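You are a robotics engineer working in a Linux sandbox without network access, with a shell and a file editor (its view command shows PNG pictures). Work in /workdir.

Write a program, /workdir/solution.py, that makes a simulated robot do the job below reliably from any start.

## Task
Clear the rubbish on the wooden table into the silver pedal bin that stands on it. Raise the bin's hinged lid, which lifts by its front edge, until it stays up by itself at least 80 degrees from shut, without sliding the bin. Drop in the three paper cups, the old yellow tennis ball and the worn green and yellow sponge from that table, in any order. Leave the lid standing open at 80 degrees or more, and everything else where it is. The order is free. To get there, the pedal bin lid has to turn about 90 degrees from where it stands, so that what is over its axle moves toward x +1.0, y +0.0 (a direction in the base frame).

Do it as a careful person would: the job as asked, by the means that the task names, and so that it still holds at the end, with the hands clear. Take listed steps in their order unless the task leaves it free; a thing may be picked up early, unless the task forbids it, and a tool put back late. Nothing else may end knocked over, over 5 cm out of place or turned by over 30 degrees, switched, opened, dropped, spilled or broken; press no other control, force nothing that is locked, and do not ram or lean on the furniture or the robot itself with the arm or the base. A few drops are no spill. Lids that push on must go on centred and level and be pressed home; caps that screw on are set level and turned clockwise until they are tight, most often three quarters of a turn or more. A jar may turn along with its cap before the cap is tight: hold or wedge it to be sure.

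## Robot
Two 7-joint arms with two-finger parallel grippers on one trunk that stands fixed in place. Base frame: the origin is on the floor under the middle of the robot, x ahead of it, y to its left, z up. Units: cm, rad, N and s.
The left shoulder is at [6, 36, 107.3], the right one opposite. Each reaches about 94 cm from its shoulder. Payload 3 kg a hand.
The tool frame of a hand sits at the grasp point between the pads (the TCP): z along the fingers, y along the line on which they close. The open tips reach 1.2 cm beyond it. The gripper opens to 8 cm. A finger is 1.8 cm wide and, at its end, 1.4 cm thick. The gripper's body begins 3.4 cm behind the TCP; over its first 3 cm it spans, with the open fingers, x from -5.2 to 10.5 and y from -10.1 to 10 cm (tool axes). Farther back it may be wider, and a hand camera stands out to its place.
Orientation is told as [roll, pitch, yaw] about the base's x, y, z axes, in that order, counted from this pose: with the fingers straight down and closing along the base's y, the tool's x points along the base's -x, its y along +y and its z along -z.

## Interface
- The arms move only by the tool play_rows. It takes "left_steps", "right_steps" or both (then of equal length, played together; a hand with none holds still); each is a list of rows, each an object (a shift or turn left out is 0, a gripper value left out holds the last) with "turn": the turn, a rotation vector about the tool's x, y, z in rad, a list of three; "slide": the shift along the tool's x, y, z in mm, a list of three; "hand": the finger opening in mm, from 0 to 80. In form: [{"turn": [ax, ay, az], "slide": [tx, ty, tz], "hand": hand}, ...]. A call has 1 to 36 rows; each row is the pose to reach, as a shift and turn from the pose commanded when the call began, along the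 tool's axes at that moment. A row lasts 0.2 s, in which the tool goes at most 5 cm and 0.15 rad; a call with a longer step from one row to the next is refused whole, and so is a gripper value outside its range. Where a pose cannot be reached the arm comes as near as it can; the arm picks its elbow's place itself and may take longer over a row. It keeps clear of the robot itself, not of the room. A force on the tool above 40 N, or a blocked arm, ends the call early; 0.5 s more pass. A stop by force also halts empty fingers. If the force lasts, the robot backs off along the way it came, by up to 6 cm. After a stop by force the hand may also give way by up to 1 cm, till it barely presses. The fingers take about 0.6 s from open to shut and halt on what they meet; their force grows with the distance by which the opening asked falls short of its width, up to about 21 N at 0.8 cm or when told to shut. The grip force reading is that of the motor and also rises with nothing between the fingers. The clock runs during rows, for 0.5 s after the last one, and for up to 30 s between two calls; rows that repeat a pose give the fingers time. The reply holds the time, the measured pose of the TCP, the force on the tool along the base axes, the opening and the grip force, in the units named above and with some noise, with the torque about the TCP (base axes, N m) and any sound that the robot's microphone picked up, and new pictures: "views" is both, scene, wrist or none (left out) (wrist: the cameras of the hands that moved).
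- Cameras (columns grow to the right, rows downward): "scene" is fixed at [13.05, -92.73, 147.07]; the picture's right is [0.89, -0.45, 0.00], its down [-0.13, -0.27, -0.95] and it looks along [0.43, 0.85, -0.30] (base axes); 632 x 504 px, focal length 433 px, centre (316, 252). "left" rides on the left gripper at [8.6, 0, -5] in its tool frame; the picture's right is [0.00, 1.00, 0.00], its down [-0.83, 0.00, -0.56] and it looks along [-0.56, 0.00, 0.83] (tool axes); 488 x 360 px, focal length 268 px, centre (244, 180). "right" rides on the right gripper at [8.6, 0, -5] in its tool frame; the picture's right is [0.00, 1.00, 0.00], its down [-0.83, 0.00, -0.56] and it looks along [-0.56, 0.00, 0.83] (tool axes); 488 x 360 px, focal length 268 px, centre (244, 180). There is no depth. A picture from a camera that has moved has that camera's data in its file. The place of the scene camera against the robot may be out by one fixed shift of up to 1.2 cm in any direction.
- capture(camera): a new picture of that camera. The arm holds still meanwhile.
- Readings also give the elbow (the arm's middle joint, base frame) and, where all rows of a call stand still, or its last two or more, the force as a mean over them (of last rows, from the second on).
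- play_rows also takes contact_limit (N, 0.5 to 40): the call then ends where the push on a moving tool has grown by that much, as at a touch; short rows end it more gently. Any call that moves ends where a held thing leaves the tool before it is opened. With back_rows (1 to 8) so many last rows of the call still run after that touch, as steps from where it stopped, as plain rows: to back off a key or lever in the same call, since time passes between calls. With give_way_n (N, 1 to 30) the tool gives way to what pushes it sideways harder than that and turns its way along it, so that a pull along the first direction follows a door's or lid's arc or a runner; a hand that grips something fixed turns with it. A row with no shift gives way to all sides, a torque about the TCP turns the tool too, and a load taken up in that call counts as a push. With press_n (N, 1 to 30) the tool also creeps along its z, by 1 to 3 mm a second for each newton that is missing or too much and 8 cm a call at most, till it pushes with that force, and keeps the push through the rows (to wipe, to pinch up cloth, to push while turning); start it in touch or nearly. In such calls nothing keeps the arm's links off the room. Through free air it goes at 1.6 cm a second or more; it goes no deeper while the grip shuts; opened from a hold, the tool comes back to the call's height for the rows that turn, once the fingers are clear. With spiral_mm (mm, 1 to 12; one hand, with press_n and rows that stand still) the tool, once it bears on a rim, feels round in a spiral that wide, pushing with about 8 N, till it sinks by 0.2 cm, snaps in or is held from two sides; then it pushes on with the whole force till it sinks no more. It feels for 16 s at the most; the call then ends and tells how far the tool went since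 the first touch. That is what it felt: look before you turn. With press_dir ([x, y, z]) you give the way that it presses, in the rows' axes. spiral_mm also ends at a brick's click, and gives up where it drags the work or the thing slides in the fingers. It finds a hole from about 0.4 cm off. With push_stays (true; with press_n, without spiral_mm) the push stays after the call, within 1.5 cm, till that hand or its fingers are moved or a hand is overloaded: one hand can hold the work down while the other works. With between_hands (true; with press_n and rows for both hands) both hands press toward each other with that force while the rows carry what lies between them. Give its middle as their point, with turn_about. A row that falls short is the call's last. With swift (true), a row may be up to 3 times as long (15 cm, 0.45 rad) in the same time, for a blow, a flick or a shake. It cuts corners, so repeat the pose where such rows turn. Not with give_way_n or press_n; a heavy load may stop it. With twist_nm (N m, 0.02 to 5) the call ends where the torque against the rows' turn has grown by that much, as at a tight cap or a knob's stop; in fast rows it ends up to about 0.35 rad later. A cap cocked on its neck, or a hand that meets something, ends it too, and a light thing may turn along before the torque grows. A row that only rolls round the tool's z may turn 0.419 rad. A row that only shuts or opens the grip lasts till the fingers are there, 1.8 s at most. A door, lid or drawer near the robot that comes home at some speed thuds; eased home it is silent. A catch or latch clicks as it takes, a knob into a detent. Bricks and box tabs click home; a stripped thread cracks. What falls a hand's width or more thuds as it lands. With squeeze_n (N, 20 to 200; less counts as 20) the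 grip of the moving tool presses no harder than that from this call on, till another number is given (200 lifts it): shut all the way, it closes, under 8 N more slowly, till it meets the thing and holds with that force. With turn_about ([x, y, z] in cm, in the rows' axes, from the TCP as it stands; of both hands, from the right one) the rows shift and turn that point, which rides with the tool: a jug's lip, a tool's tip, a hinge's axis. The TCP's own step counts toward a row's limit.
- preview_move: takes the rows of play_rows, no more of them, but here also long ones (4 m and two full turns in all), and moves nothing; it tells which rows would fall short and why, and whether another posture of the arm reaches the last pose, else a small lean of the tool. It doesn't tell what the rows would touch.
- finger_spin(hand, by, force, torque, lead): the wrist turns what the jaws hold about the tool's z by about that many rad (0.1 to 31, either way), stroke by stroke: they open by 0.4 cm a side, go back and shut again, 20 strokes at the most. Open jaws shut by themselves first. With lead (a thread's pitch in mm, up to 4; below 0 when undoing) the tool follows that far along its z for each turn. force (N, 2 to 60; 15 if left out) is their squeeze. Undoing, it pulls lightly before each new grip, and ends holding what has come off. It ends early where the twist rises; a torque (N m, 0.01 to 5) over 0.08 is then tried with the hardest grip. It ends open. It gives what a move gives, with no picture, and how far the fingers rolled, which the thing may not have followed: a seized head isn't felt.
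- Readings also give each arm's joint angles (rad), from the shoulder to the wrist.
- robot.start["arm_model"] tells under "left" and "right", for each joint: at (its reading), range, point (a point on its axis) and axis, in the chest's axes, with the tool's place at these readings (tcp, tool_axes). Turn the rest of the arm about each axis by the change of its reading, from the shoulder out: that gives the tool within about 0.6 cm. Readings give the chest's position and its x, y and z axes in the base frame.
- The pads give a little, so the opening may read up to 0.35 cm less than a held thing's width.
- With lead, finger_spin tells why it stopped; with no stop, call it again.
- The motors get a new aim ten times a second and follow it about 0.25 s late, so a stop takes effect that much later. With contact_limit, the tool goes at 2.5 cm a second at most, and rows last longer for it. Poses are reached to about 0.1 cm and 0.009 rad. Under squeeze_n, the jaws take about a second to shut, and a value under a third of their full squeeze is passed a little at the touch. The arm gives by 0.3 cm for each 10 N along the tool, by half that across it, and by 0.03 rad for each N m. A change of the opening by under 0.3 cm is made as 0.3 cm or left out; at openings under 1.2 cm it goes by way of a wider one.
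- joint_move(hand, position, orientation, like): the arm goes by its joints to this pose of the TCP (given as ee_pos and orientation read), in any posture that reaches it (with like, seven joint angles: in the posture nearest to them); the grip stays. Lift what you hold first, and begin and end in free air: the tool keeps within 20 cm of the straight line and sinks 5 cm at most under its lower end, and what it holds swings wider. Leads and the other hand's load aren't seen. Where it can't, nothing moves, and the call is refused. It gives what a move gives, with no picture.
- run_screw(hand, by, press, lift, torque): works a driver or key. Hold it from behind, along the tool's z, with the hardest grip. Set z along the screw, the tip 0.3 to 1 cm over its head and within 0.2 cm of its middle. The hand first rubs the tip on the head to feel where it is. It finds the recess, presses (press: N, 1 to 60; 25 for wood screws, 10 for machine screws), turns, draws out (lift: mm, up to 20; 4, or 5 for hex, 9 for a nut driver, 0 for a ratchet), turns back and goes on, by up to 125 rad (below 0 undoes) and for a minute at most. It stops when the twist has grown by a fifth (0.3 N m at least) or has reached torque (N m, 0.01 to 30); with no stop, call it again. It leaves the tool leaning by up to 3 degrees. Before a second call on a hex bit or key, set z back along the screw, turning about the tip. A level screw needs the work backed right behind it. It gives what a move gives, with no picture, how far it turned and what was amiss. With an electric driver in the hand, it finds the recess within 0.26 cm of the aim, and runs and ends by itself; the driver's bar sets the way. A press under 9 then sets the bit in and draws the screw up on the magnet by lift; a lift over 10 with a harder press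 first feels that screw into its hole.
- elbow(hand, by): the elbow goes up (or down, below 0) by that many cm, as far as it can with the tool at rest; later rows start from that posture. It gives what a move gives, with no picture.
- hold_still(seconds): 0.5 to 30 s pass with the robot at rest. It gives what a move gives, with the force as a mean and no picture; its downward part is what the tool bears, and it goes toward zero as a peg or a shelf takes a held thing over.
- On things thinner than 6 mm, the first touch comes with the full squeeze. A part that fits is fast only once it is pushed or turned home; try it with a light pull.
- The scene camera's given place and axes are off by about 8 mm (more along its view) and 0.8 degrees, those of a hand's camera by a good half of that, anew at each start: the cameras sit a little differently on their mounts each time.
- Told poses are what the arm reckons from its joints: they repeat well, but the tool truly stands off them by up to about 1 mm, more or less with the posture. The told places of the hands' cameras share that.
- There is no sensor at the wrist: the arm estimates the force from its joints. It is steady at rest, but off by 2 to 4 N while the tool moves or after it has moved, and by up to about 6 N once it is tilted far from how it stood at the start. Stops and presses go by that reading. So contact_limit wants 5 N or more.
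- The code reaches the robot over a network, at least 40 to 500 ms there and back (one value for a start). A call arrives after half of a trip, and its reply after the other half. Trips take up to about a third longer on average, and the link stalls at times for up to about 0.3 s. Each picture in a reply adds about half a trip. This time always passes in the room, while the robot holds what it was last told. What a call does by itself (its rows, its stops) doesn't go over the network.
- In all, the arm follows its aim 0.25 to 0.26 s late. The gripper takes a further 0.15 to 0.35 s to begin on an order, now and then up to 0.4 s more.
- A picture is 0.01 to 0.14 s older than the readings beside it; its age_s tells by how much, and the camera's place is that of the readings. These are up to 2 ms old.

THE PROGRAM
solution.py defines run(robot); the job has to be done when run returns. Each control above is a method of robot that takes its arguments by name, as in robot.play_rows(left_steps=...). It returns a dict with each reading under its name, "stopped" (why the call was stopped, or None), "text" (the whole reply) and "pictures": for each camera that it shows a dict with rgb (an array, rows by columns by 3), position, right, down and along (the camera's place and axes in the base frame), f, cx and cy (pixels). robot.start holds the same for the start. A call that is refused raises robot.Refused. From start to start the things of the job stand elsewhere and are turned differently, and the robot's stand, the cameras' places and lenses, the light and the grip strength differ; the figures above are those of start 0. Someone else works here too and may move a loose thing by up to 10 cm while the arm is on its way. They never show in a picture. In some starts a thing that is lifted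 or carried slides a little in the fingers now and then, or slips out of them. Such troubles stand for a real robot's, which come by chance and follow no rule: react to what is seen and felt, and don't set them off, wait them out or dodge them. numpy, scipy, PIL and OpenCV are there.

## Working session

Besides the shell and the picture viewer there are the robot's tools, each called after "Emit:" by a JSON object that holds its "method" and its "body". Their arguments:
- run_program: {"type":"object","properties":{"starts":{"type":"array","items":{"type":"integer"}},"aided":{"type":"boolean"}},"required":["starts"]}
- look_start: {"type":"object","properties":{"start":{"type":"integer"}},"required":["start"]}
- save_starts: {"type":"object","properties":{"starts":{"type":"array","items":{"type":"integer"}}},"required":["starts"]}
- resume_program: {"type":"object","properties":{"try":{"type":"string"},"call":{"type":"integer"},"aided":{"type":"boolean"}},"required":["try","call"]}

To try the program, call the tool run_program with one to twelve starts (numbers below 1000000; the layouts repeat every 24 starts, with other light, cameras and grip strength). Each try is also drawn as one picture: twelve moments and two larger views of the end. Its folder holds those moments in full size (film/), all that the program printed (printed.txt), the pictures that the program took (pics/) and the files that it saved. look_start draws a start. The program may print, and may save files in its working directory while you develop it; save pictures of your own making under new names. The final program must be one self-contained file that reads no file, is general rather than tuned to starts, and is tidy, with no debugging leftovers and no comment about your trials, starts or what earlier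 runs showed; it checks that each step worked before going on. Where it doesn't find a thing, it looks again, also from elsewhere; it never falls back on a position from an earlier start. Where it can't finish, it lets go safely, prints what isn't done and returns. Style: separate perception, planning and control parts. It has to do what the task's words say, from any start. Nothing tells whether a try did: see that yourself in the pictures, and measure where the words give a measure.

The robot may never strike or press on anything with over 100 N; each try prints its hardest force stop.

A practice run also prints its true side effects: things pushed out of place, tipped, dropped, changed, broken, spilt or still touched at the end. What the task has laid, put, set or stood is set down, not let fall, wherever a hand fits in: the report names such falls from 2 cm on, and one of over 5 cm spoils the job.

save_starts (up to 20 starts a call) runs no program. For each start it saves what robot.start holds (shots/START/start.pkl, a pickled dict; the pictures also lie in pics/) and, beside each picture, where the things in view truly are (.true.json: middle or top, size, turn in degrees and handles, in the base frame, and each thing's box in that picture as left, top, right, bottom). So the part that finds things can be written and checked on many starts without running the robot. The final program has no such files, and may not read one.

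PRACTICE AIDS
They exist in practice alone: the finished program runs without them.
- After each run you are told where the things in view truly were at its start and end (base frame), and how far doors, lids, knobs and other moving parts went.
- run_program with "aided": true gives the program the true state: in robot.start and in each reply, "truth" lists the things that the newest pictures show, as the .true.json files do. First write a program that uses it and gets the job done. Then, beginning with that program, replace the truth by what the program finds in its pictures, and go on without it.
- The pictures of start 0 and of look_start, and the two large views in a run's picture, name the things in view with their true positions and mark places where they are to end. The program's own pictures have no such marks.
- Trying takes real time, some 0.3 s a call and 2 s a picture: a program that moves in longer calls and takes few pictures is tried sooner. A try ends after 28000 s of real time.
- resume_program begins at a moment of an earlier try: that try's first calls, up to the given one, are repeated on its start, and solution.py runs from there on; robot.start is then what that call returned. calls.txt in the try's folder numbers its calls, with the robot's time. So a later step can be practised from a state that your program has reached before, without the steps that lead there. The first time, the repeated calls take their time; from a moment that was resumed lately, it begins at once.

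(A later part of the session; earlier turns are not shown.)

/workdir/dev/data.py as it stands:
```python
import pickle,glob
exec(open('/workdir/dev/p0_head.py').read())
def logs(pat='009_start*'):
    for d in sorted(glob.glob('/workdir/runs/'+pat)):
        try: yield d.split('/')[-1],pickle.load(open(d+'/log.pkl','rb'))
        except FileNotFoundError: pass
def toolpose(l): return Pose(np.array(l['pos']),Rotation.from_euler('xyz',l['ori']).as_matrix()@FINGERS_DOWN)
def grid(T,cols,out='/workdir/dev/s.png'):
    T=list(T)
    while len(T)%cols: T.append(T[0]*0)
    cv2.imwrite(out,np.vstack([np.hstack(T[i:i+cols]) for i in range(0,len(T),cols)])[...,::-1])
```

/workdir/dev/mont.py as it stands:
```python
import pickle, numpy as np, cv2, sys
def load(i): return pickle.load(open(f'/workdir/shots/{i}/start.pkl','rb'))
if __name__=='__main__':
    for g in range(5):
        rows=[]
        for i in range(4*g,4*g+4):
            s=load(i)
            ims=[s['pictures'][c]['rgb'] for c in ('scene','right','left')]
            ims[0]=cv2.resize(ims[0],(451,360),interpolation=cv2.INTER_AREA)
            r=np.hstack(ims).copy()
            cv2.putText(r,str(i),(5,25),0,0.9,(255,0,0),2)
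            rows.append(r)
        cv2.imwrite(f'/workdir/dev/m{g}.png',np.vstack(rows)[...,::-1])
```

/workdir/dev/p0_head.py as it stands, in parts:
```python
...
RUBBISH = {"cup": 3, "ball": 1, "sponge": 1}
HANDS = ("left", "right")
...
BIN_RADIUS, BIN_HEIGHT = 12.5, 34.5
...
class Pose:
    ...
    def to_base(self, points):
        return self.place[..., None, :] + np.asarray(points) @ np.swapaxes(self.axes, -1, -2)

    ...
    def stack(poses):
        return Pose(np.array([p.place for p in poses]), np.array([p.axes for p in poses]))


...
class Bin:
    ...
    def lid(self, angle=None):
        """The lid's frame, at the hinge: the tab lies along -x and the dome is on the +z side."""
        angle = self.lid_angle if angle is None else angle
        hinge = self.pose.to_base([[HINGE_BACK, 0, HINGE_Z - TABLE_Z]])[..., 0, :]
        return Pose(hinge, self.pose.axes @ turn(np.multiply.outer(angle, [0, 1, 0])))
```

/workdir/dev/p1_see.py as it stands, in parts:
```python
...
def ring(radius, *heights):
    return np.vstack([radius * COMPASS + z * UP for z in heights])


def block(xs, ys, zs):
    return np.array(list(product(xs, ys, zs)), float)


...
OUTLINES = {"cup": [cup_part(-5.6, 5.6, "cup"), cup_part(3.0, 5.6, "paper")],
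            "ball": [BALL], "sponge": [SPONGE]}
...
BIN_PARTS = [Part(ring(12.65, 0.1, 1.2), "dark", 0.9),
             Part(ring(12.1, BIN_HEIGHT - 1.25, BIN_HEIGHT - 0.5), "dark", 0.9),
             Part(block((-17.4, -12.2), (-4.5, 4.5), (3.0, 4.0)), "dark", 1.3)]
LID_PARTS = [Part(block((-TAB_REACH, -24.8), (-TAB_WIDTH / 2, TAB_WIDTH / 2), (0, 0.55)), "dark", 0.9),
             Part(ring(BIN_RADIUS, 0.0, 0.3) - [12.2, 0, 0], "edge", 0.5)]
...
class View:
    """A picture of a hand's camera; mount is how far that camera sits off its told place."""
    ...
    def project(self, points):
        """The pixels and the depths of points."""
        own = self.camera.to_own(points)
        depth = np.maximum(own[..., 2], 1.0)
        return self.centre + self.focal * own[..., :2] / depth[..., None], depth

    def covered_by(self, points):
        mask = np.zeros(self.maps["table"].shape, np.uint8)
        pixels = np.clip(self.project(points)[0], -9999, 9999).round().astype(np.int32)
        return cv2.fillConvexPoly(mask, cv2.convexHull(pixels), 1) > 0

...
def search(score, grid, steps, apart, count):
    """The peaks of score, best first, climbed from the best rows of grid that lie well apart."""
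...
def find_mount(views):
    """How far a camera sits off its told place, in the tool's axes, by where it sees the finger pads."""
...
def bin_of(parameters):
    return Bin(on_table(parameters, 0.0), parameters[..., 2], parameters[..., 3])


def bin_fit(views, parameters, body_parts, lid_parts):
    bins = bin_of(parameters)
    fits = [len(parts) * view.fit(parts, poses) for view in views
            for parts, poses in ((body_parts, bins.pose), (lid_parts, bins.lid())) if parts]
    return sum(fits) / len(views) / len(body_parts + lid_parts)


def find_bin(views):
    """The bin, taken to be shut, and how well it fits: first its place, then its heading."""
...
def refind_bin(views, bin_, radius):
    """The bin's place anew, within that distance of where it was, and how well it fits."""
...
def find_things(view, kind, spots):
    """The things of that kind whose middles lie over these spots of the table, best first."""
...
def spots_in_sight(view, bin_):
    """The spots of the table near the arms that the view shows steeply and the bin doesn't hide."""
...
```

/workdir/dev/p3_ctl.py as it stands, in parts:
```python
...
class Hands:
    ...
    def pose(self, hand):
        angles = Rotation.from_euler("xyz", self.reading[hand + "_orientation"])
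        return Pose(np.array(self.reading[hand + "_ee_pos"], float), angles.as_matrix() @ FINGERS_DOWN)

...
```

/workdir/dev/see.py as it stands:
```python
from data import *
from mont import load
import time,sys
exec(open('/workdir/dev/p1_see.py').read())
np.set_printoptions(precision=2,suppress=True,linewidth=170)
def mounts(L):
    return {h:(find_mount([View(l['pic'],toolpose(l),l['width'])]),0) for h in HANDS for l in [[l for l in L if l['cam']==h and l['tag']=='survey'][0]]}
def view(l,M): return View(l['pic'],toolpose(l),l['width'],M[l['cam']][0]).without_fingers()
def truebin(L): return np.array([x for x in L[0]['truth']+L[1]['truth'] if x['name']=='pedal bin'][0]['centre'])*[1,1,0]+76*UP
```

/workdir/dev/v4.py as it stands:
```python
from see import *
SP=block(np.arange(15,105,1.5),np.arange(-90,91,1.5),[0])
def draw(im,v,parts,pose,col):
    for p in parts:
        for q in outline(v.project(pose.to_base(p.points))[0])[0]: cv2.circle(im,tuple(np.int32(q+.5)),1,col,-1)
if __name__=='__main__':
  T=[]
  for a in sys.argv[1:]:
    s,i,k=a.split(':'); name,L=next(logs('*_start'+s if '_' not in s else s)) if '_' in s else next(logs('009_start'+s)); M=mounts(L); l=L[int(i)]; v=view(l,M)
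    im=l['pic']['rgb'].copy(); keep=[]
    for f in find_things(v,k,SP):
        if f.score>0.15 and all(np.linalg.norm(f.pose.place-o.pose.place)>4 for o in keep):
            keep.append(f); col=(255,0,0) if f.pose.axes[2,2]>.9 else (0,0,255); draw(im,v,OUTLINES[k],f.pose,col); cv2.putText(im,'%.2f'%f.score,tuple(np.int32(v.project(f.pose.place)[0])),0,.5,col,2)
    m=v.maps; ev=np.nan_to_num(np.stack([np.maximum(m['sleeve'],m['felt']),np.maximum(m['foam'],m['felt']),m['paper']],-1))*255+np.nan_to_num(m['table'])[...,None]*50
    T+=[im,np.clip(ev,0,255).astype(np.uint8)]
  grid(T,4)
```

```bash
cd /workdir/dev; cat > v5.py <<'E'
from see import *
from v4 import draw
def binof(L,M):
    vs=[view(l,M) for l in L if l['tag']=='survey'][:2]
    return find_bin(vs)[0]
if __name__=='__main__':
  T=[]
  for a in sys.argv[1:]:
    s,ns=a.split(':'); name,L=next(logs(s)); M=mounts(L); b=binof(L,M)
    for n in ns.split(','):
        l=[l for l in L if l['n']==int(n)][0]; v=view(l,M); im=l['pic']['rgb'].copy()
        for k in RUBBISH:
          for f in find_things(v,k,spots_in_sight(v,b)):
            print(name,n,k,f.pose.place,f.pose.axes[2,2].round(1),round(f.score,2))
            col=(255,0,0) if f.pose.axes[2,2]>.9 else (0,0,255); draw(im,v,OUTLINES[k],f.pose,col); cv2.putText(im,'%.2f'%f.score,tuple(np.int32(v.project(f.pose.place)[0])),0,.5,col,2)
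        m=v.maps; ev=np.nan_to_num(np.stack([np.maximum(m['sleeve'],m['felt']),np.maximum(m['foam'],m['felt']),m['paper']],-1))*255+np.nan_to_num(m['table'])[...,None]*50
        T+=[im,np.clip(ev,0,255).astype(np.uint8)]
  grid(T,4)
E
python3 - <<'E'
from see import *
for s in ('011_start18','011_start13','011_start1'):
    name,L=next(logs(s)); print(name,[(l['n'],l['cam'][0],l['tag']) for l in L])
E
```

```text
011_start18 [(1, 'l', 'cal'), (4, 'l', 'cal'), (5, 'r', 'cal'), (8, 'r', 'cal'), (9, 'l', 'survey'), (10, 'r', 'survey'), (12, 'l', 'lidlook'), (15, 'r', 'lidlook'), (17, 'l', 'survey'), (18, 'r', 'survey'), (20, 'r', 'overtab'), (28, 'l', 'lidlook'), (31, 'r', 'lidlook'), (33, 'l', 'survey'), (34, 'r', 'survey'), (38, 'r', 'look'), (40, 'r', 'look'), (54, 'l', 'survey'), (55, 'r', 'survey'), (58, 'l', 'look'), (60, 'l', 'look'), (73, 'l', 'survey'), (74, 'r', 'survey'), (78, 'l', 'look'), (80, 'l', 'look'), (94, 'l', 'survey'), (95, 'r', 'survey'), (102, 'l', 'survey'), (103, 'r', 'survey'), (106, 'r', 'look'), (108, 'r', 'look'), (111, 'l', 'survey'), (112, 'r', 'survey'), (116, 'r', 'look'), (118, 'r', 'look'), (132, 'l', 'survey'), (133, 'r', 'survey'), (137, 'l', 'look'), (139, 'l', 'look'), (153, 'l', 'survey'), (154, 'r', 'survey'), (158, 'r', 'look'), (162, 'l', 'survey'), (163, 'r', 'survey'), (166, 'r', 'look'), (169, 'l', 'survey'), (170, 'r', 'survey'), (174, 'r', 'look'), (178, 'l', 'survey'), (179, 'r', 'survey'), (183, 'r', 'look'), (187, 'l', 'survey'), (188, 'r', 'survey'), (190, 'l', 'lidlook'), (193, 'r', 'lidlook')]
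011_start13 [(1, 'l', 'cal'), (4, 'l', 'cal'), (5, 'r', 'cal'), (8, 'r', 'cal'), (9, 'l', 'survey'), (10, 'r', 'survey'), (12, 'l', 'lidlook'), (15, 'r', 'lidlook'), (17, 'l', 'survey'), (18, 'r', 'survey'), (21, 'l', 'overtab'), (29, 'l', 'lidlook'), (32, 'r', 'lidlook'), (34, 'l', 'survey'), (35, 'r', 'survey'), (38, 'r', 'overtab'), (46, 'l', 'lidlook'), (49, 'r', 'lidlook'), (51, 'l', 'survey'), (52, 'r', 'survey'), (55, 'r', 'look'), (57, 'r', 'look'), (70, 'l', 'survey'), (71, 'r', 'survey'), (74, 'l', 'look'), (76, 'l', 'look'), (89, 'l', 'survey'), (90, 'r', 'survey'), (93, 'l', 'look'), (95, 'l', 'look'), (108, 'l', 'survey'), (109, 'r', 'survey'), (113, 'r', 'look'), (115, 'r', 'look'), (129, 'l', 'survey'), (130, 'r', 'survey'), (134, 'l', 'look'), (136, 'l', 'look'), (150, 'l', 'survey'), (151, 'r', 'survey'), (155, 'r', 'look'), (159, 'l', 'survey'), (160, 'r', 'survey'), (164, 'r', 'look'), (168, 'l', 'survey'), (169, 'r', 'survey'), (173, 'r', 'look'), (177, 'l', 'survey'), (178, 'r', 'survey'), (182, 'r', 'look'), (186, 'l', 'survey'), (187, 'r', 'survey'), (191, 'r', 'look'), (195, 'l', 'survey'), (196, 'r', 'survey'), (198, 'l', 'lidlook'), (201, 'r', 'lidlook')]
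011_start1 [(1, 'l', 'cal'), (4, 'l', 'cal'), (5, 'r', 'cal'), (8, 'r', 'cal'), (9, 'l', 'survey'), (10, 'r', 'survey'), (12, 'l', 'lidlook'), (15, 'r', 'lidlook'), (17, 'l', 'survey'), (18, 'r', 'survey'), (21, 'l', 'overtab'), (29, 'l', 'lidlook'), (32, 'r', 'lidlook'), (34, 'l', 'survey'), (35, 'r', 'survey'), (38, 'r', 'look'), (40, 'r', 'look'), (53, 'l', 'survey'), (54, 'r', 'survey'), (58, 'r', 'look'), (62, 'l', 'survey'), (63, 'r', 'survey'), (67, 'r', 'look'), (69, 'r', 'look'), (83, 'l', 'survey'), (84, 'r', 'survey'), (88, 'l', 'look'), (90, 'l', 'look'), (100, 'l', 'survey'), (101, 'r', 'survey'), (105, 'l', 'look'), (107, 'l', 'look'), (121, 'l', 'survey'), (122, 'r', 'survey'), (126, 'r', 'look'), (128, 'r', 'look'), (142, 'l', 'survey'), (143, 'r', 'survey'), (147, 'l', 'look'), (149, 'l', 'look'), (163, 'l', 'survey'), (164, 'r', 'survey'), (168, 'r', 'look'), (172, 'l', 'survey'), (173, 'r', 'survey'), (176, 'r', 'look'), (179, 'l', 'survey'), (180, 'r', 'survey'), (184, 'r', 'look'), (188, 'l', 'survey'), (189, 'r', 'survey'), (193, 'r', 'look'), (197, 'l', 'survey'), (198, 'r', 'survey'), (200, 'l', 'lidlook'), (203, 'r', 'lidlook')]
```

```bash
cd /workdir/dev; python3 v5.py 011_start18:95,154,103,158 011_start13:151,155 011_start1:164,101
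```

```text
011_start18 95 cup [68.5 -6.4 81.6] 1.0 0.7
011_start18 103 cup [68.46 -6.38 81.6 ] 1.0 0.66
011_start1 101 cup [84.16 -1.46 81.6 ] 1.0 0.8
011_start1 101 cup [59.65 33.81 79.72] 0.1 0.62
```

View /workdir/dev/s.png

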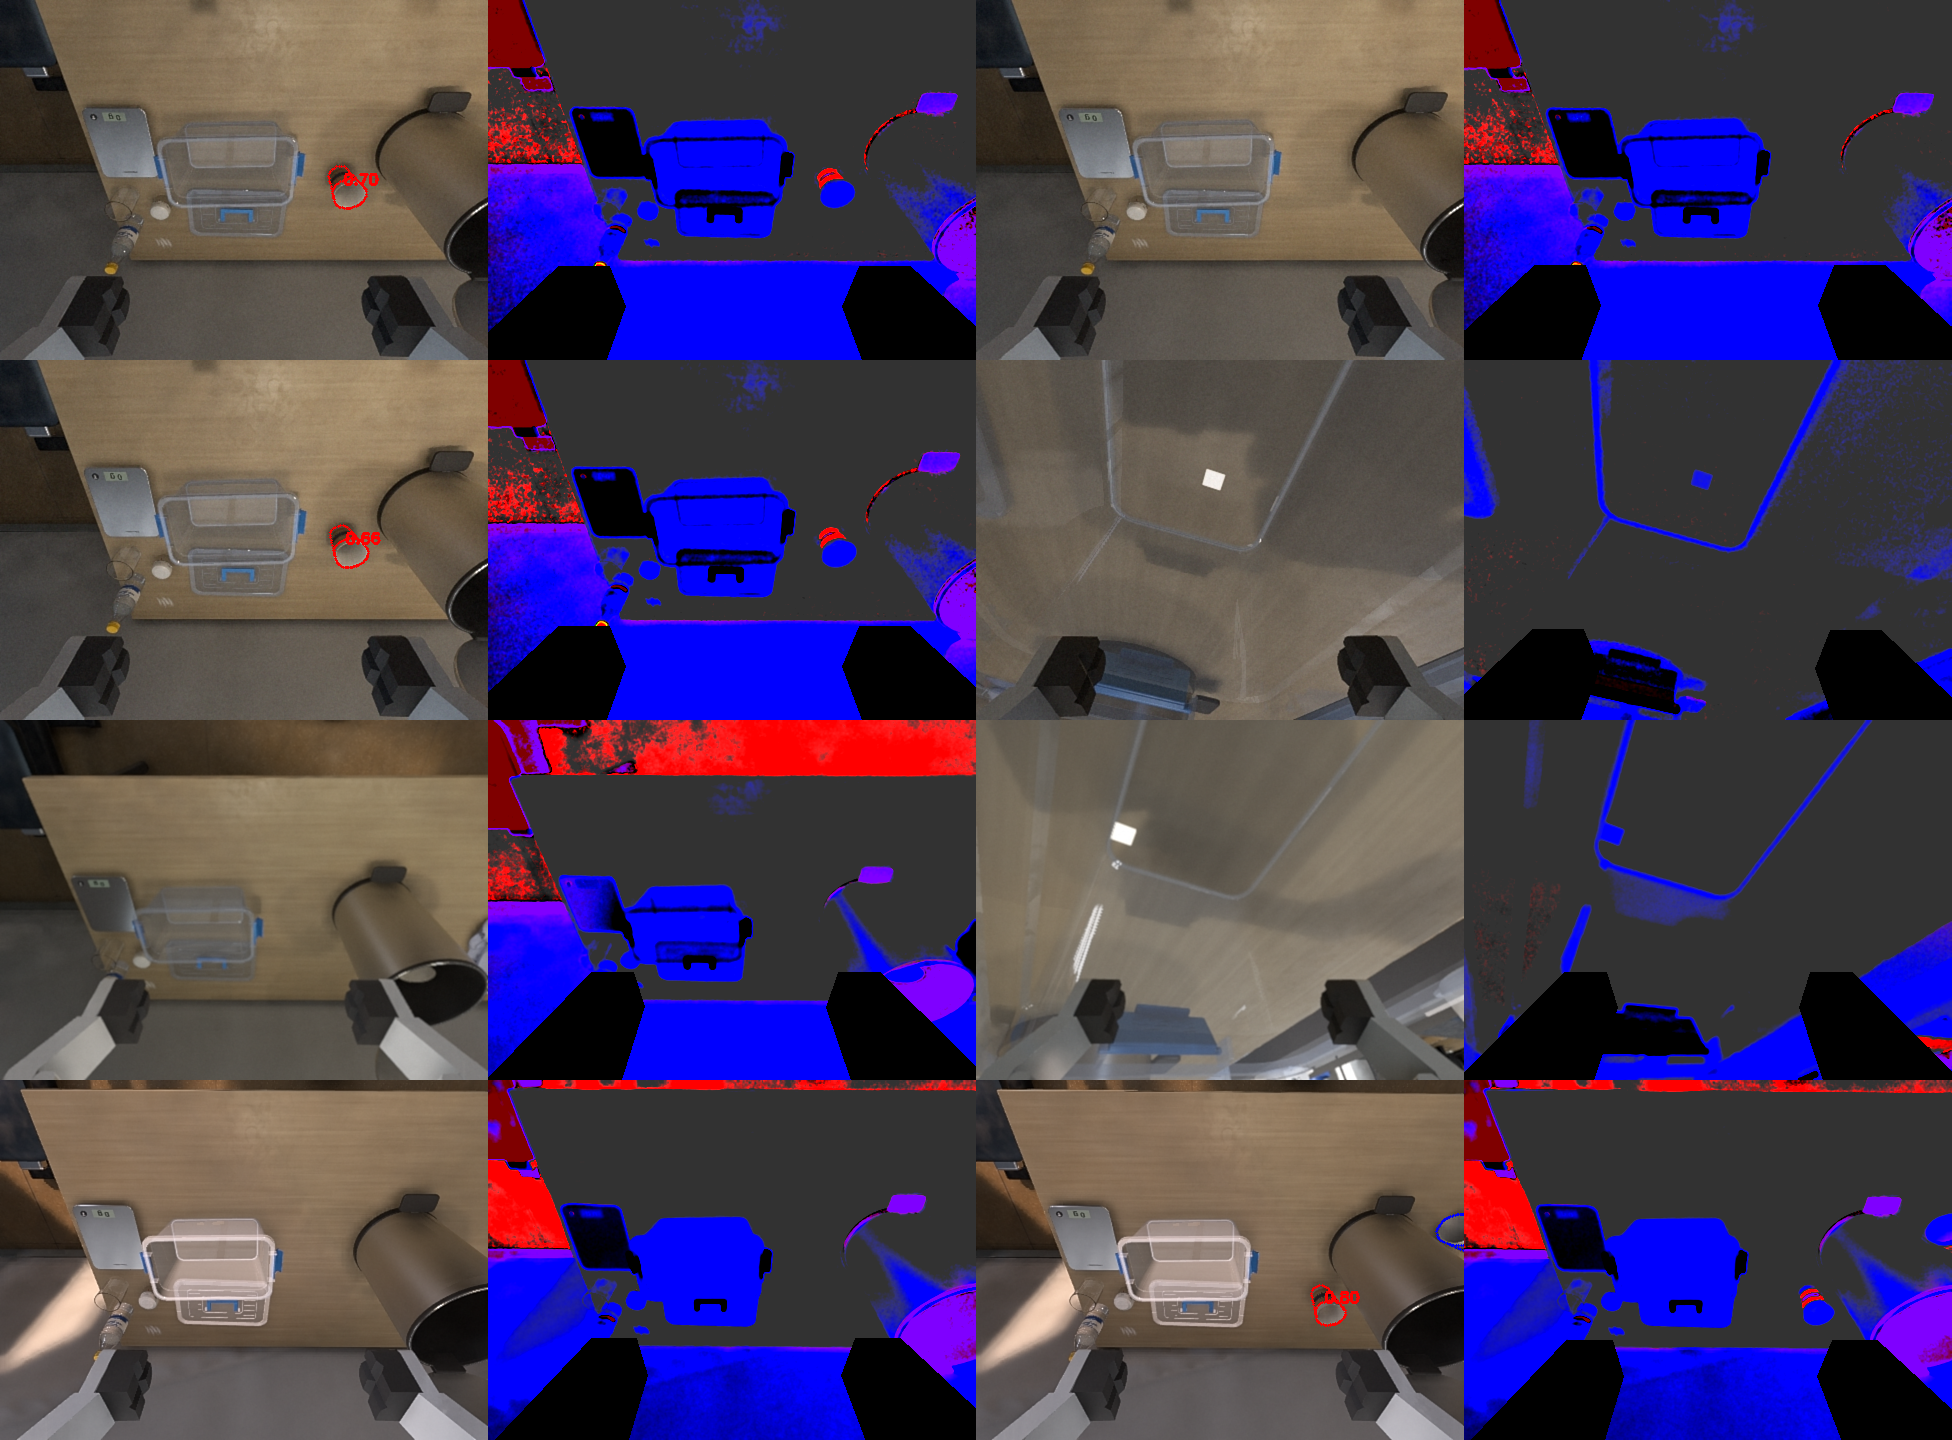

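```bash
cd /workdir/dev; python3 v5.py 011_start18:94,153 011_start13:150,177 011_start1:163,100
```

```text
011_start18 94 cup [ 55.58 -32.35  79.72] 0.1 0.49
011_start18 94 ball [82.69 40.93 79.3 ] 1.0 0.6
011_start18 153 cup [ 55.29 -32.45  79.72] 0.1 0.45
011_start13 150 cup [ 71.61 -40.87  79.72] 0.1 0.39
011_start13 177 cup [ 71.65 -40.32  79.72] 0.1 0.39
011_start1 163 cup [ 61.89 -37.14  79.72] 0.1 0.49
011_start1 100 cup [60.57 34.35 79.72] 0.1 0.79
011_start1 100 cup [ 62.12 -37.21  79.72] 0.1 0.49
011_start1 100 ball [85.96 36.36 79.3 ] 1.0 0.62
```

View /workdir/dev/s.png

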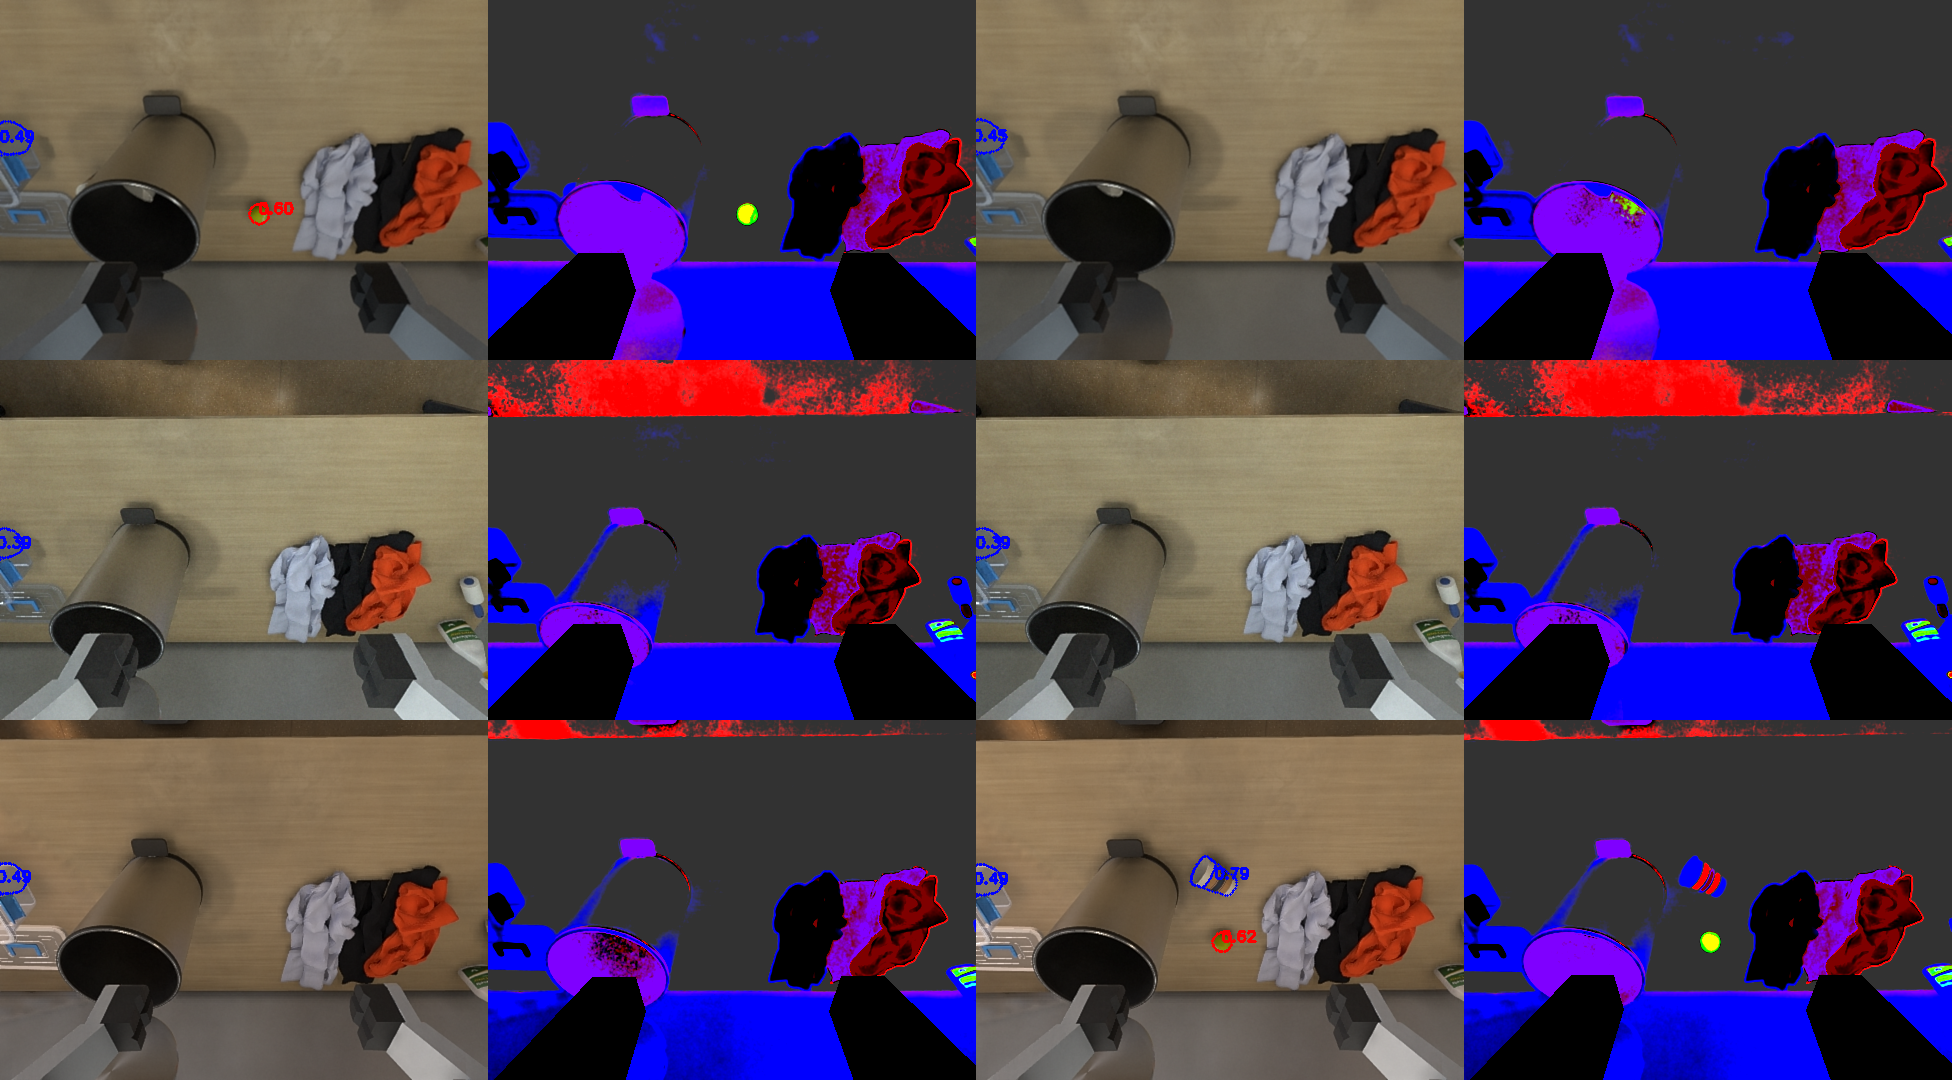

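```bash
cd /workdir; cat > solution.py <<'E'
def run(robot):
    print(robot.start['text'])
    for w in (72,68,65,62,59,56,53,50,47,44,41,38,35,30,25,20):
        r=robot.play_rows(left_steps=[{"hand":w}]*3)
        print(w,r['left_width'],r['left_finger_force'],r['left_contact_force'],[l for l in r['text'].split('\n') if 'heard' in l])
        if 'crack' in r['text']: break
    robot.capture(camera='left')
E
sed -n 104,112p runs/011_start1/calls.txt
```

```text
104 255.1 s play_rows
105 255.4 s capture
106 257.4 s play_rows
107 257.8 s capture
108 262.1 s play_rows
109 264.4 s play_rows
110 267.1 s play_rows
111 270.2 s play_rows
112 272.8 s play_rows
```

Emit:
{"method": "resume_program", "body": {"try": "011_start1", "call": 108}}

```text
start 1: the program ran to its end; ended at 278 s after 9 calls; force stops 0; side effects: cup broken; cup is still touched; picture: runs/012_start1/film.png
truly, at the start (base frame, cm): pedal bin lid middle [64.9, 10.0, 112.3], turned to -0.0 degrees (shut 0.0, open 94.0); paper cup middle [70.5, -18.7, 81.6], turned 103.0 degrees; pedal bin middle [65.0, 10.0, 93.2], turned -90.0 degrees; paper cup middle [72.9, 37.2, 81.6], turned 85.0 degrees; paper cup middle [83.8, -1.3, 81.6], turned 83.0 degrees; tennis ball middle [84.6, 35.8, 79.3], turned 122.0 degrees; sponge middle [36.2, 23.2, 77.6]
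truly, at the end (base frame, cm): pedal bin lid middle [78.8, 10.0, 123.5], turned to 89.4 degrees (shut 0.0, open 94.0); pedal bin middle [65.0, 10.0, 93.2], turned -90.0 degrees; paper cup middle [60.0, 34.3, 79.6], turned -11.0 degrees; paper cup middle [83.8, -1.3, 81.6], turned 83.0 degrees; tennis ball middle [84.6, 35.8, 79.3], turned 122.0 degrees; pedal middle [50.0, 10.0, 79.9], turned to -0.0 degrees (shut 0.0, open 6.0); tee shirt middle [83.6, 61.0, 78.2], its own corners (two of the hem, then the upper outer ends) [[109.1, 49.5, 76.3], [109.1, 65.8, 76.9], [74.6, 70.5, 79.5], [73.5, 50.3, 80.6]], the middle of its top edge [61.6, 61.4, 76.8], 34% lying open
truly, parts that move: pedal bin lid turns from 0 (shut) to 94 (open) degrees: -0 at the start, -0 to 89.4 on the way, 89.4 at the end; pedal turns from 0 (shut) to 6 (open) degrees: -0 at the start, -0 to -0 on the way, -0 at the end; table box left latch turns from 0 (shut) to 150 (open) degrees: 148 at the start, 148 to 148 on the way, 148 at the end; table box right latch turns from 0 (shut) to 150 (open) degrees: 148 at the start, 148 to 148 on the way, 148 at the end; table box carry handle turns from 0 (shut) to 92 (open) degrees: -0 at the start, -0 to -0 on the way, -0 at the end; dial turns from 0 (shut) to 355 (open) degrees: 0 at the start, 0 to 0 on the way, 0 at the end; kitchen scale tare button slides from 0 (shut) to 2 (open) mm: -0 at the start, -0 to -0 on the way, -0 at the end
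time_s: 262.1
left_ee_pos: [61.68, 36.37, 79.58]
left_orientation: [0.148, 0.346, 0.995]
left_contact_force: [-1.0, 2.1, 1.9]
left_wrist_torque: [0.05, -0.11, 0.09]
left_width: 7.99
left_finger_force: 0.1
left_joint angles: [-0.442, 0.663, 0.407, 1.911, -0.084, 0.944, 0.956]
left_elbow: [30.39, 43.89, 127.51]
right_ee_pos: [30.98, -36.02, 142.29]
right_orientation: [-0.003, 0.0, 0.004]
right_contact_force: [-0.5, -0.7, -0.6]
right_wrist_torque: [0.05, -0.21, -0.01]
right_width: 7.99
right_finger_force: 0.0
right_joint angles: [0.002, -0.677, 0.0, 1.74, -0.003, 2.079, -0.003]
right_elbow: [-7.39, -36.01, 137.1]
left joints allow a turn about the tool's z of: [5.236, -1.745]
chest position: [-0.01, -0.02, 107.3]
chest axes: [[1.0, 0.0, 0.0], [0.0, 1.0, 0.0], [0.0, 0.0, 1.0]]
72 7.19 0.0 [-1.2, 1.9, 1.6] []
68 6.73 1.2 [-1.1, 1.8, 1.6] []
65 6.5 2.8 [-1.2, 1.8, 1.9] []
62 6.27 2.6 [-1.3, 1.9, 1.6] []
59 6.07 6.3 [-1.2, 2.0, 1.7] []
56 5.78 8.8 [-1.3, 1.9, 1.5] []
53 5.54 9.1 [-1.2, 1.9, 1.7] []
50 5.25 9.5 [-1.1, 1.7, 1.8] ['heard: crack']
```

```bash
cd /workdir/dev; cat > t5.py <<'E'
from see import *
from v4 import draw
import re
def truth_bin(name):
    import json
    lay=int(name.split('start')[1])%24
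    for f in glob.glob('/workdir/shots/%d/pics/*.true.json'%lay):
        for t in json.load(open(f)) if isinstance(json.load(open(f)),list) else json.load(open(f)).get('things',[]):
            if t['name']=='pedal bin': return np.array([*t['centre'][:2],76.])
if __name__=='__main__':
  T=[]
  for name,L in logs(sys.argv[1]):
    M={h:(find_mount([View(l['pic'],toolpose(l),l['width']) for l in L if l['cam']==h and l['tag']=='cal']),0) for h in HANDS}
    tb=truth_bin(name)
    vs=[view(l,M) for l in L if l['tag']=='survey'][:2]
    b,s=find_bin(vs); print(name,'err',b.foot-tb,np.degrees(b.heading).round(1),s.round(2))
    LL=[l for l in L if l['tag']=='lidlook']
    for i in range(0,len(LL),2):
        v2=[view(l,M) for l in LL[i:i+2]]
        A=np.arange(0,100,0.5); g=np.array([[*b.foot[:2],b.heading,a] for a in np.radians(A)])
        f=bin_fit(v2,g,[],LID_PARTS); f1=bin_fit(v2,g,[],LID_PARTS[:1]); f2=bin_fit(v2,g,[],LID_PARTS[1:])
        far=np.abs(A-A[f.argmax()])>8
        mouth=b.pose.to_base(ring(BIN_RADIUS - 2, BIN_HEIGHT))
        print('   best %.1f %.2f second %.1f %.2f | at0 %.2f | tab %.1f %.2f edge %.1f %.2f'%(A[f.argmax()],f.max(),A[far][f[far].argmax()],f[far].max(),f[0],A[f1.argmax()],f1.max(),A[f2.argmax()],f2.max()),'mouth',[np.nanmedian(v.maps['dark'][v.covered_by(mouth)]).round(1) for v in v2])
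        if i==0:
            for l,v in zip(LL[:2],v2):
                im=l['pic']['rgb'].copy(); draw(im,v,LID_PARTS,b.lid(np.radians(A[f.argmax()])),(255,0,0)); draw(im,v,BIN_PARTS,b.pose,(0,255,0)); T.append(im)
    for l in [l for l in L if l['tag']=='overtab'][:1]:
        v=view(l,M); b2,s2=refind_bin([v],b,2.5); print('   over err',b2.foot-tb,s2.round(2))
        im=l['pic']['rgb'].copy(); draw(im,v,LID_PARTS[:1],b2.lid(),(255,0,0)); draw(im,v,BIN_PARTS,b2.pose,(0,255,0)); T.append(im)
  grid(T[:12],3)
E
ls /workdir/shots | head -3; python3 t5.py '01[01]_*'
```

```text
0
1
10
010_start0 err [-0.26 -0.64  0.  ] -4.2 0.3
   best 0.0 0.59 second 59.5 0.41 | at0 0.59 | tab 59.5 0.54 edge 0.0 0.73 mouth [np.float32(-0.5), np.float32(-0.6)]
   best 93.5 0.46 second 81.0 0.34 | at0 0.24 | tab 93.5 0.49 edge 0.0 0.63 mouth [np.float32(3.5), np.float32(3.4)]
   best 94.0 0.48 second 3.5 0.34 | at0 0.26 | tab 94.0 0.52 edge 0.0 0.63 mouth [np.float32(3.4), np.float32(3.5)]
   over err [-0.23  0.26  0.  ] 0.17
011_start1 err [ 0.53 -0.16  0.  ] -0.6 0.36
   best 0.0 0.73 second 65.0 0.47 | at0 0.73 | tab 0.0 0.73 edge 0.0 0.74 mouth [np.float32(-0.7), np.float32(-0.5)]
   best 90.0 0.56 second 5.5 0.37 | at0 0.24 | tab 90.0 0.61 edge 0.5 0.69 mouth [np.float32(3.7), np.float32(3.5)]
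   best 90.5 0.55 second 5.5 0.38 | at0 0.26 | tab 90.5 0.59 edge 0.0 0.71 mouth [np.float32(3.5), np.float32(3.5)]
   over err [ 0.26 -0.04  0.  ] 0.21
011_start12 err [0.46 0.21 0.  ] 0.6 0.45
   best 0.0 0.66 second 65.0 0.50 | at0 0.66 | tab 65.0 0.71 edge 1.0 0.69 mouth [np.float32(-0.6), np.float32(-0.6)]
   best 89.0 0.64 second 1.5 0.34 | at0 0.25 | tab 89.0 0.68 edge 0.5 0.74 mouth [np.float32(3.5), np.float32(3.6)]
   best 89.0 0.63 second 5.0 0.34 | at0 0.26 | tab 89.0 0.66 edge 0.0 0.75 mouth [np.float32(3.4), np.float32(3.7)]
   over err [ 0.19 -0.22  0.  ] 0.2
011_start13 err [-0.25  0.55  0.  ] -0.7 0.44
   best 60.0 0.53 second 0.0 0.51 | at0 0.51 | tab 60.0 0.76 edge 0.0 0.64 mouth [np.float32(-0.4), np.float32(-0.2)]
   best 0.0 0.54 second 60.0 0.53 | at0 0.54 | tab 60.0 0.76 edge 0.0 0.63 mouth [np.float32(-0.5), np.float32(-0.2)]
   best 88.0 0.61 second 96.5 0.39 | at0 0.25 | tab 89.0 0.69 edge 0.5 0.60 mouth [np.float32(3.2), np.float32(3.1)]
   best 89.5 0.62 second 98.0 0.38 | at0 0.25 | tab 89.5 0.67 edge 0.5 0.58 mouth [np.float32(3.1), np.float32(3.0)]
   over err [-0.17  0.3   0.  ] 0.23
011_start14 err [0.24 0.05 0.  ] -0.5 0.35
   best 0.0 0.69 second 64.5 0.41 | at0 0.69 | tab 0.0 0.67 edge 0.0 0.72 mouth [np.float32(-0.5), np.float32(-0.6)]
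   best 88.5 0.70 second 97.0 0.33 | at0 0.24 | tab 88.5 0.69 edge 87.5 0.72 mouth [np.float32(3.3), np.float32(3.3)]
   best 88.5 0.69 second 97.0 0.33 | at0 0.24 | tab 88.5 0.69 edge 87.0 0.74 mouth [np.float32(3.1), np.float32(3.3)]
   over err [0.13 0.15 0.  ] 0.21
011_start15 err [-0.93  0.13  0.  ] -0.7 0.35
   best 0.0 0.60 second 63.5 0.43 | at0 0.60 | tab 63.5 0.60 edge 0.0 0.76 mouth [np.float32(-0.6), np.float32(-0.5)]
   best 90.0 0.59 second 63.5 0.33 | at0 0.28 | tab 89.5 0.56 edge 0.5 0.71 mouth [np.float32(3.2), np.float32(3.3)]
   best 90.5 0.61 second 63.5 0.34 | at0 0.28 | tab 90.0 0.55 edge 0.5 0.69 mouth [np.float32(3.2), np.float32(3.2)]
   over err [-0.52  0.25  0.  ] 0.18
011_start18 err [0.22 0.15 0.  ] 0.6 0.25
   best 0.0 0.48 second 66.0 0.48 | at0 0.48 | tab 66.0 0.69 edge 0.5 0.65 mouth [np.float32(-0.6), np.float32(-0.5)]
   best 87.5 0.70 second 66.0 0.36 | at0 0.24 | tab 88.0 0.77 edge 86.5 0.69 mouth [np.float32(3.8), np.float32(3.6)]
   best 87.5 0.68 second 66.0 0.34 | at0 0.22 | tab 88.0 0.75 edge 86.5 0.67 mouth [np.float32(3.5), np.float32(3.6)]
   over err [-0.24  0.1   0.  ] 0.17
```

View /workdir/dev/s.png

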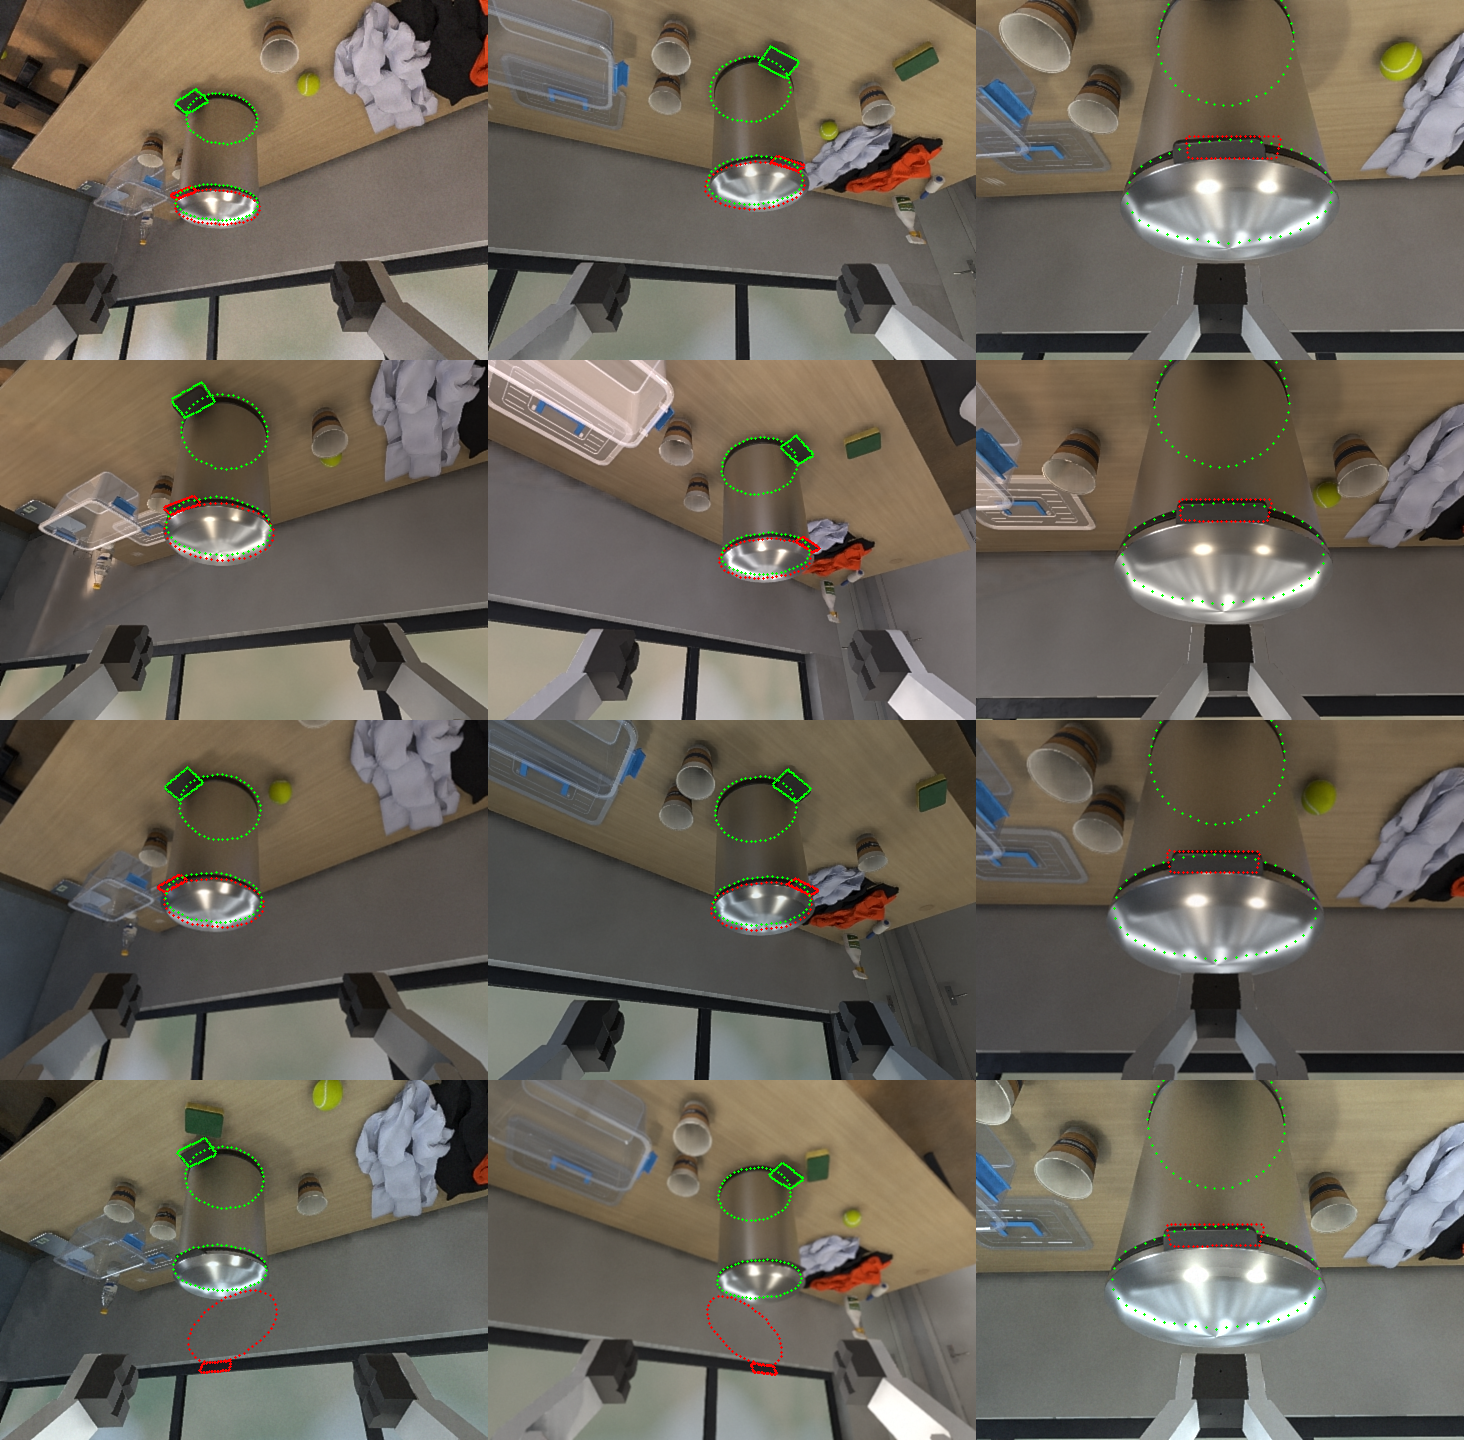

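```bash
cd /workdir/dev; cat > t6.py <<'E'
from t5 import *
def ref(views,b,radius,bp,lp,hs=0.03):
    span = np.linspace(-radius, radius, 2 * int(radius / 0.7) + 1)
    grid = block(span, span, [0])[:, [0, 1, 2, 2]] + [*b.foot[:2], b.heading, b.lid_angle]
    peaks, scores = search(lambda p: bin_fit(views, p, bp, lp), grid,[0.35, 0.35, hs, 0], 1, 3)
    return bin_of(peaks[0]), scores[0]
for name,L in logs(sys.argv[1]):
    M={h:(find_mount([View(l['pic'],toolpose(l),l['width']) for l in L if l['cam']==h and l['tag']=='cal']),0) for h in HANDS}
    tb=truth_bin(name)
    vs=[view(l,M) for l in L if l['tag']=='survey'][:2]; vl=[view(l,M) for l in L if l['tag']=='lidlook'][:2]; vo=[view(l,M) for l in L if l['tag']=='overtab'][:1]
    b,s=find_bin(vs); out=name
    f=lambda b,s:' | %5.2f %5.2f %4.1f s%.2f'%(*(b.foot-tb)[:2],np.degrees(b.heading),s)
    out+=f(b,s)
    b2,s=ref(vs+vl,b,2.5,BIN_PARTS,LID_PARTS[:1]); out+=f(b2,s)
    b3,s=ref(vl,b,2.5,BIN_PARTS,LID_PARTS[:1]); out+=f(b3,s)
    out+=f(*ref(vo,b2,2.5,BIN_PARTS,LID_PARTS[:1],0))
    out+=f(*ref(vo,b2,2.5,BIN_PARTS[:2],LID_PARTS,0))
    out+=f(*ref(vo,b2,2.5,BIN_PARTS[:2],LID_PARTS))
    out+=f(*ref(vo+vl,b2,2.5,BIN_PARTS,LID_PARTS))
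    print(out)
E
python3 t6.py '01[01]_*'
```

```text
010_start0 | -0.26 -0.64 -4.2 s0.30 | -0.43 -0.26 -1.1 s0.35 | -0.53 -0.30 -0.3 s0.40 | -0.19  0.35 -1.1 s0.19 | -0.19  0.41 -1.1 s0.31 | -0.17  0.34 -1.7 s0.31 | -0.71 -0.04  1.1 s0.38
011_start1 |  0.53 -0.16 -0.6 s0.36 |  0.61 -0.23 -0.6 s0.40 |  0.62 -0.31 -0.1 s0.45 |  0.28 -0.18 -0.6 s0.21 |  0.31 -0.15 -0.6 s0.38 |  0.30 -0.16  1.0 s0.39 |  0.34 -0.16  1.0 s0.44
011_start12 |  0.46  0.21  0.6 s0.45 |  0.43  0.21  0.3 s0.44 |  0.36  0.41  1.0 s0.44 |  0.16 -0.26  0.3 s0.20 |  0.18 -0.21  0.3 s0.34 |  0.17 -0.19  2.5 s0.37 |  0.21 -0.19 -1.6 s0.41
011_start13 | -0.25  0.55 -0.7 s0.44 | -0.38  0.28 -0.8 s0.36 | -0.79  0.02 -0.2 s0.34 | -0.16  0.25 -0.8 s0.23 |  0.04  0.19 -0.8 s0.37 |  0.09  0.16 -2.0 s0.39 | -0.62  0.14 -0.1 s0.36
011_start14 |  0.24  0.05 -0.5 s0.35 |  0.12  0.07 -0.6 s0.39 | -0.01  0.20  0.4 s0.44 |  0.14  0.09 -0.6 s0.21 |  0.17  0.12 -0.6 s0.35 |  0.18  0.29  2.1 s0.36 |  0.06  0.20 -0.4 s0.43
011_start15 | -0.93  0.13 -0.7 s0.35 | -0.79  0.41  0.4 s0.33 | -0.59  0.46 -1.5 s0.34 | -0.28  0.16  0.4 s0.17 | -0.25  0.26  0.4 s0.31 | -0.48  0.23 -0.8 s0.31 | -0.69  0.44 -1.4 s0.36
011_start18 |  0.22  0.15  0.6 s0.25 |  0.11 -0.03  0.4 s0.26 | -0.39 -0.17  0.2 s0.30 | -0.25  0.16  0.4 s0.17 | -0.16  0.20  0.4 s0.30 | -0.20  0.18  1.7 s0.31 | -0.17 -0.13  0.4 s0.33
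```

```bash
cd /workdir; cat > solution.py <<'E'
def run(robot):
    print(robot.start['text'])
    robot.capture(camera='left'); robot.capture(camera='scene')
    for w in (60,60,50,50,70,70,60):
        r=robot.play_rows(right_steps=[{"hand":w}]*3)
        print(w,r['right_width'],r['right_finger_force'],r['left_width'],r['left_finger_force'])
    r=robot.play_rows(right_steps=[{"slide":[0,0,-10*i]} for i in range(1,4)])
    print(w,r['right_width'],r['right_finger_force'],r['left_width'],r['left_finger_force'])
    r=robot.play_rows(right_steps=[{"hand":0}]*2)
    print(0,r['right_width'],r['right_finger_force'],r['left_width'],r['left_finger_force'])
E
sed -n 88,99p runs/011_start1/calls.txt
```

```text
88 217.8 s capture
89 220.2 s play_rows
90 220.6 s capture
91 225.1 s play_rows
92 227.5 s play_rows
93 229.7 s play_rows
94 232.7 s play_rows
95 233.5 s play_rows
96 234.7 s play_rows
97 235.8 s play_rows
98 239.2 s play_rows
99 241.2 s joint_move
```

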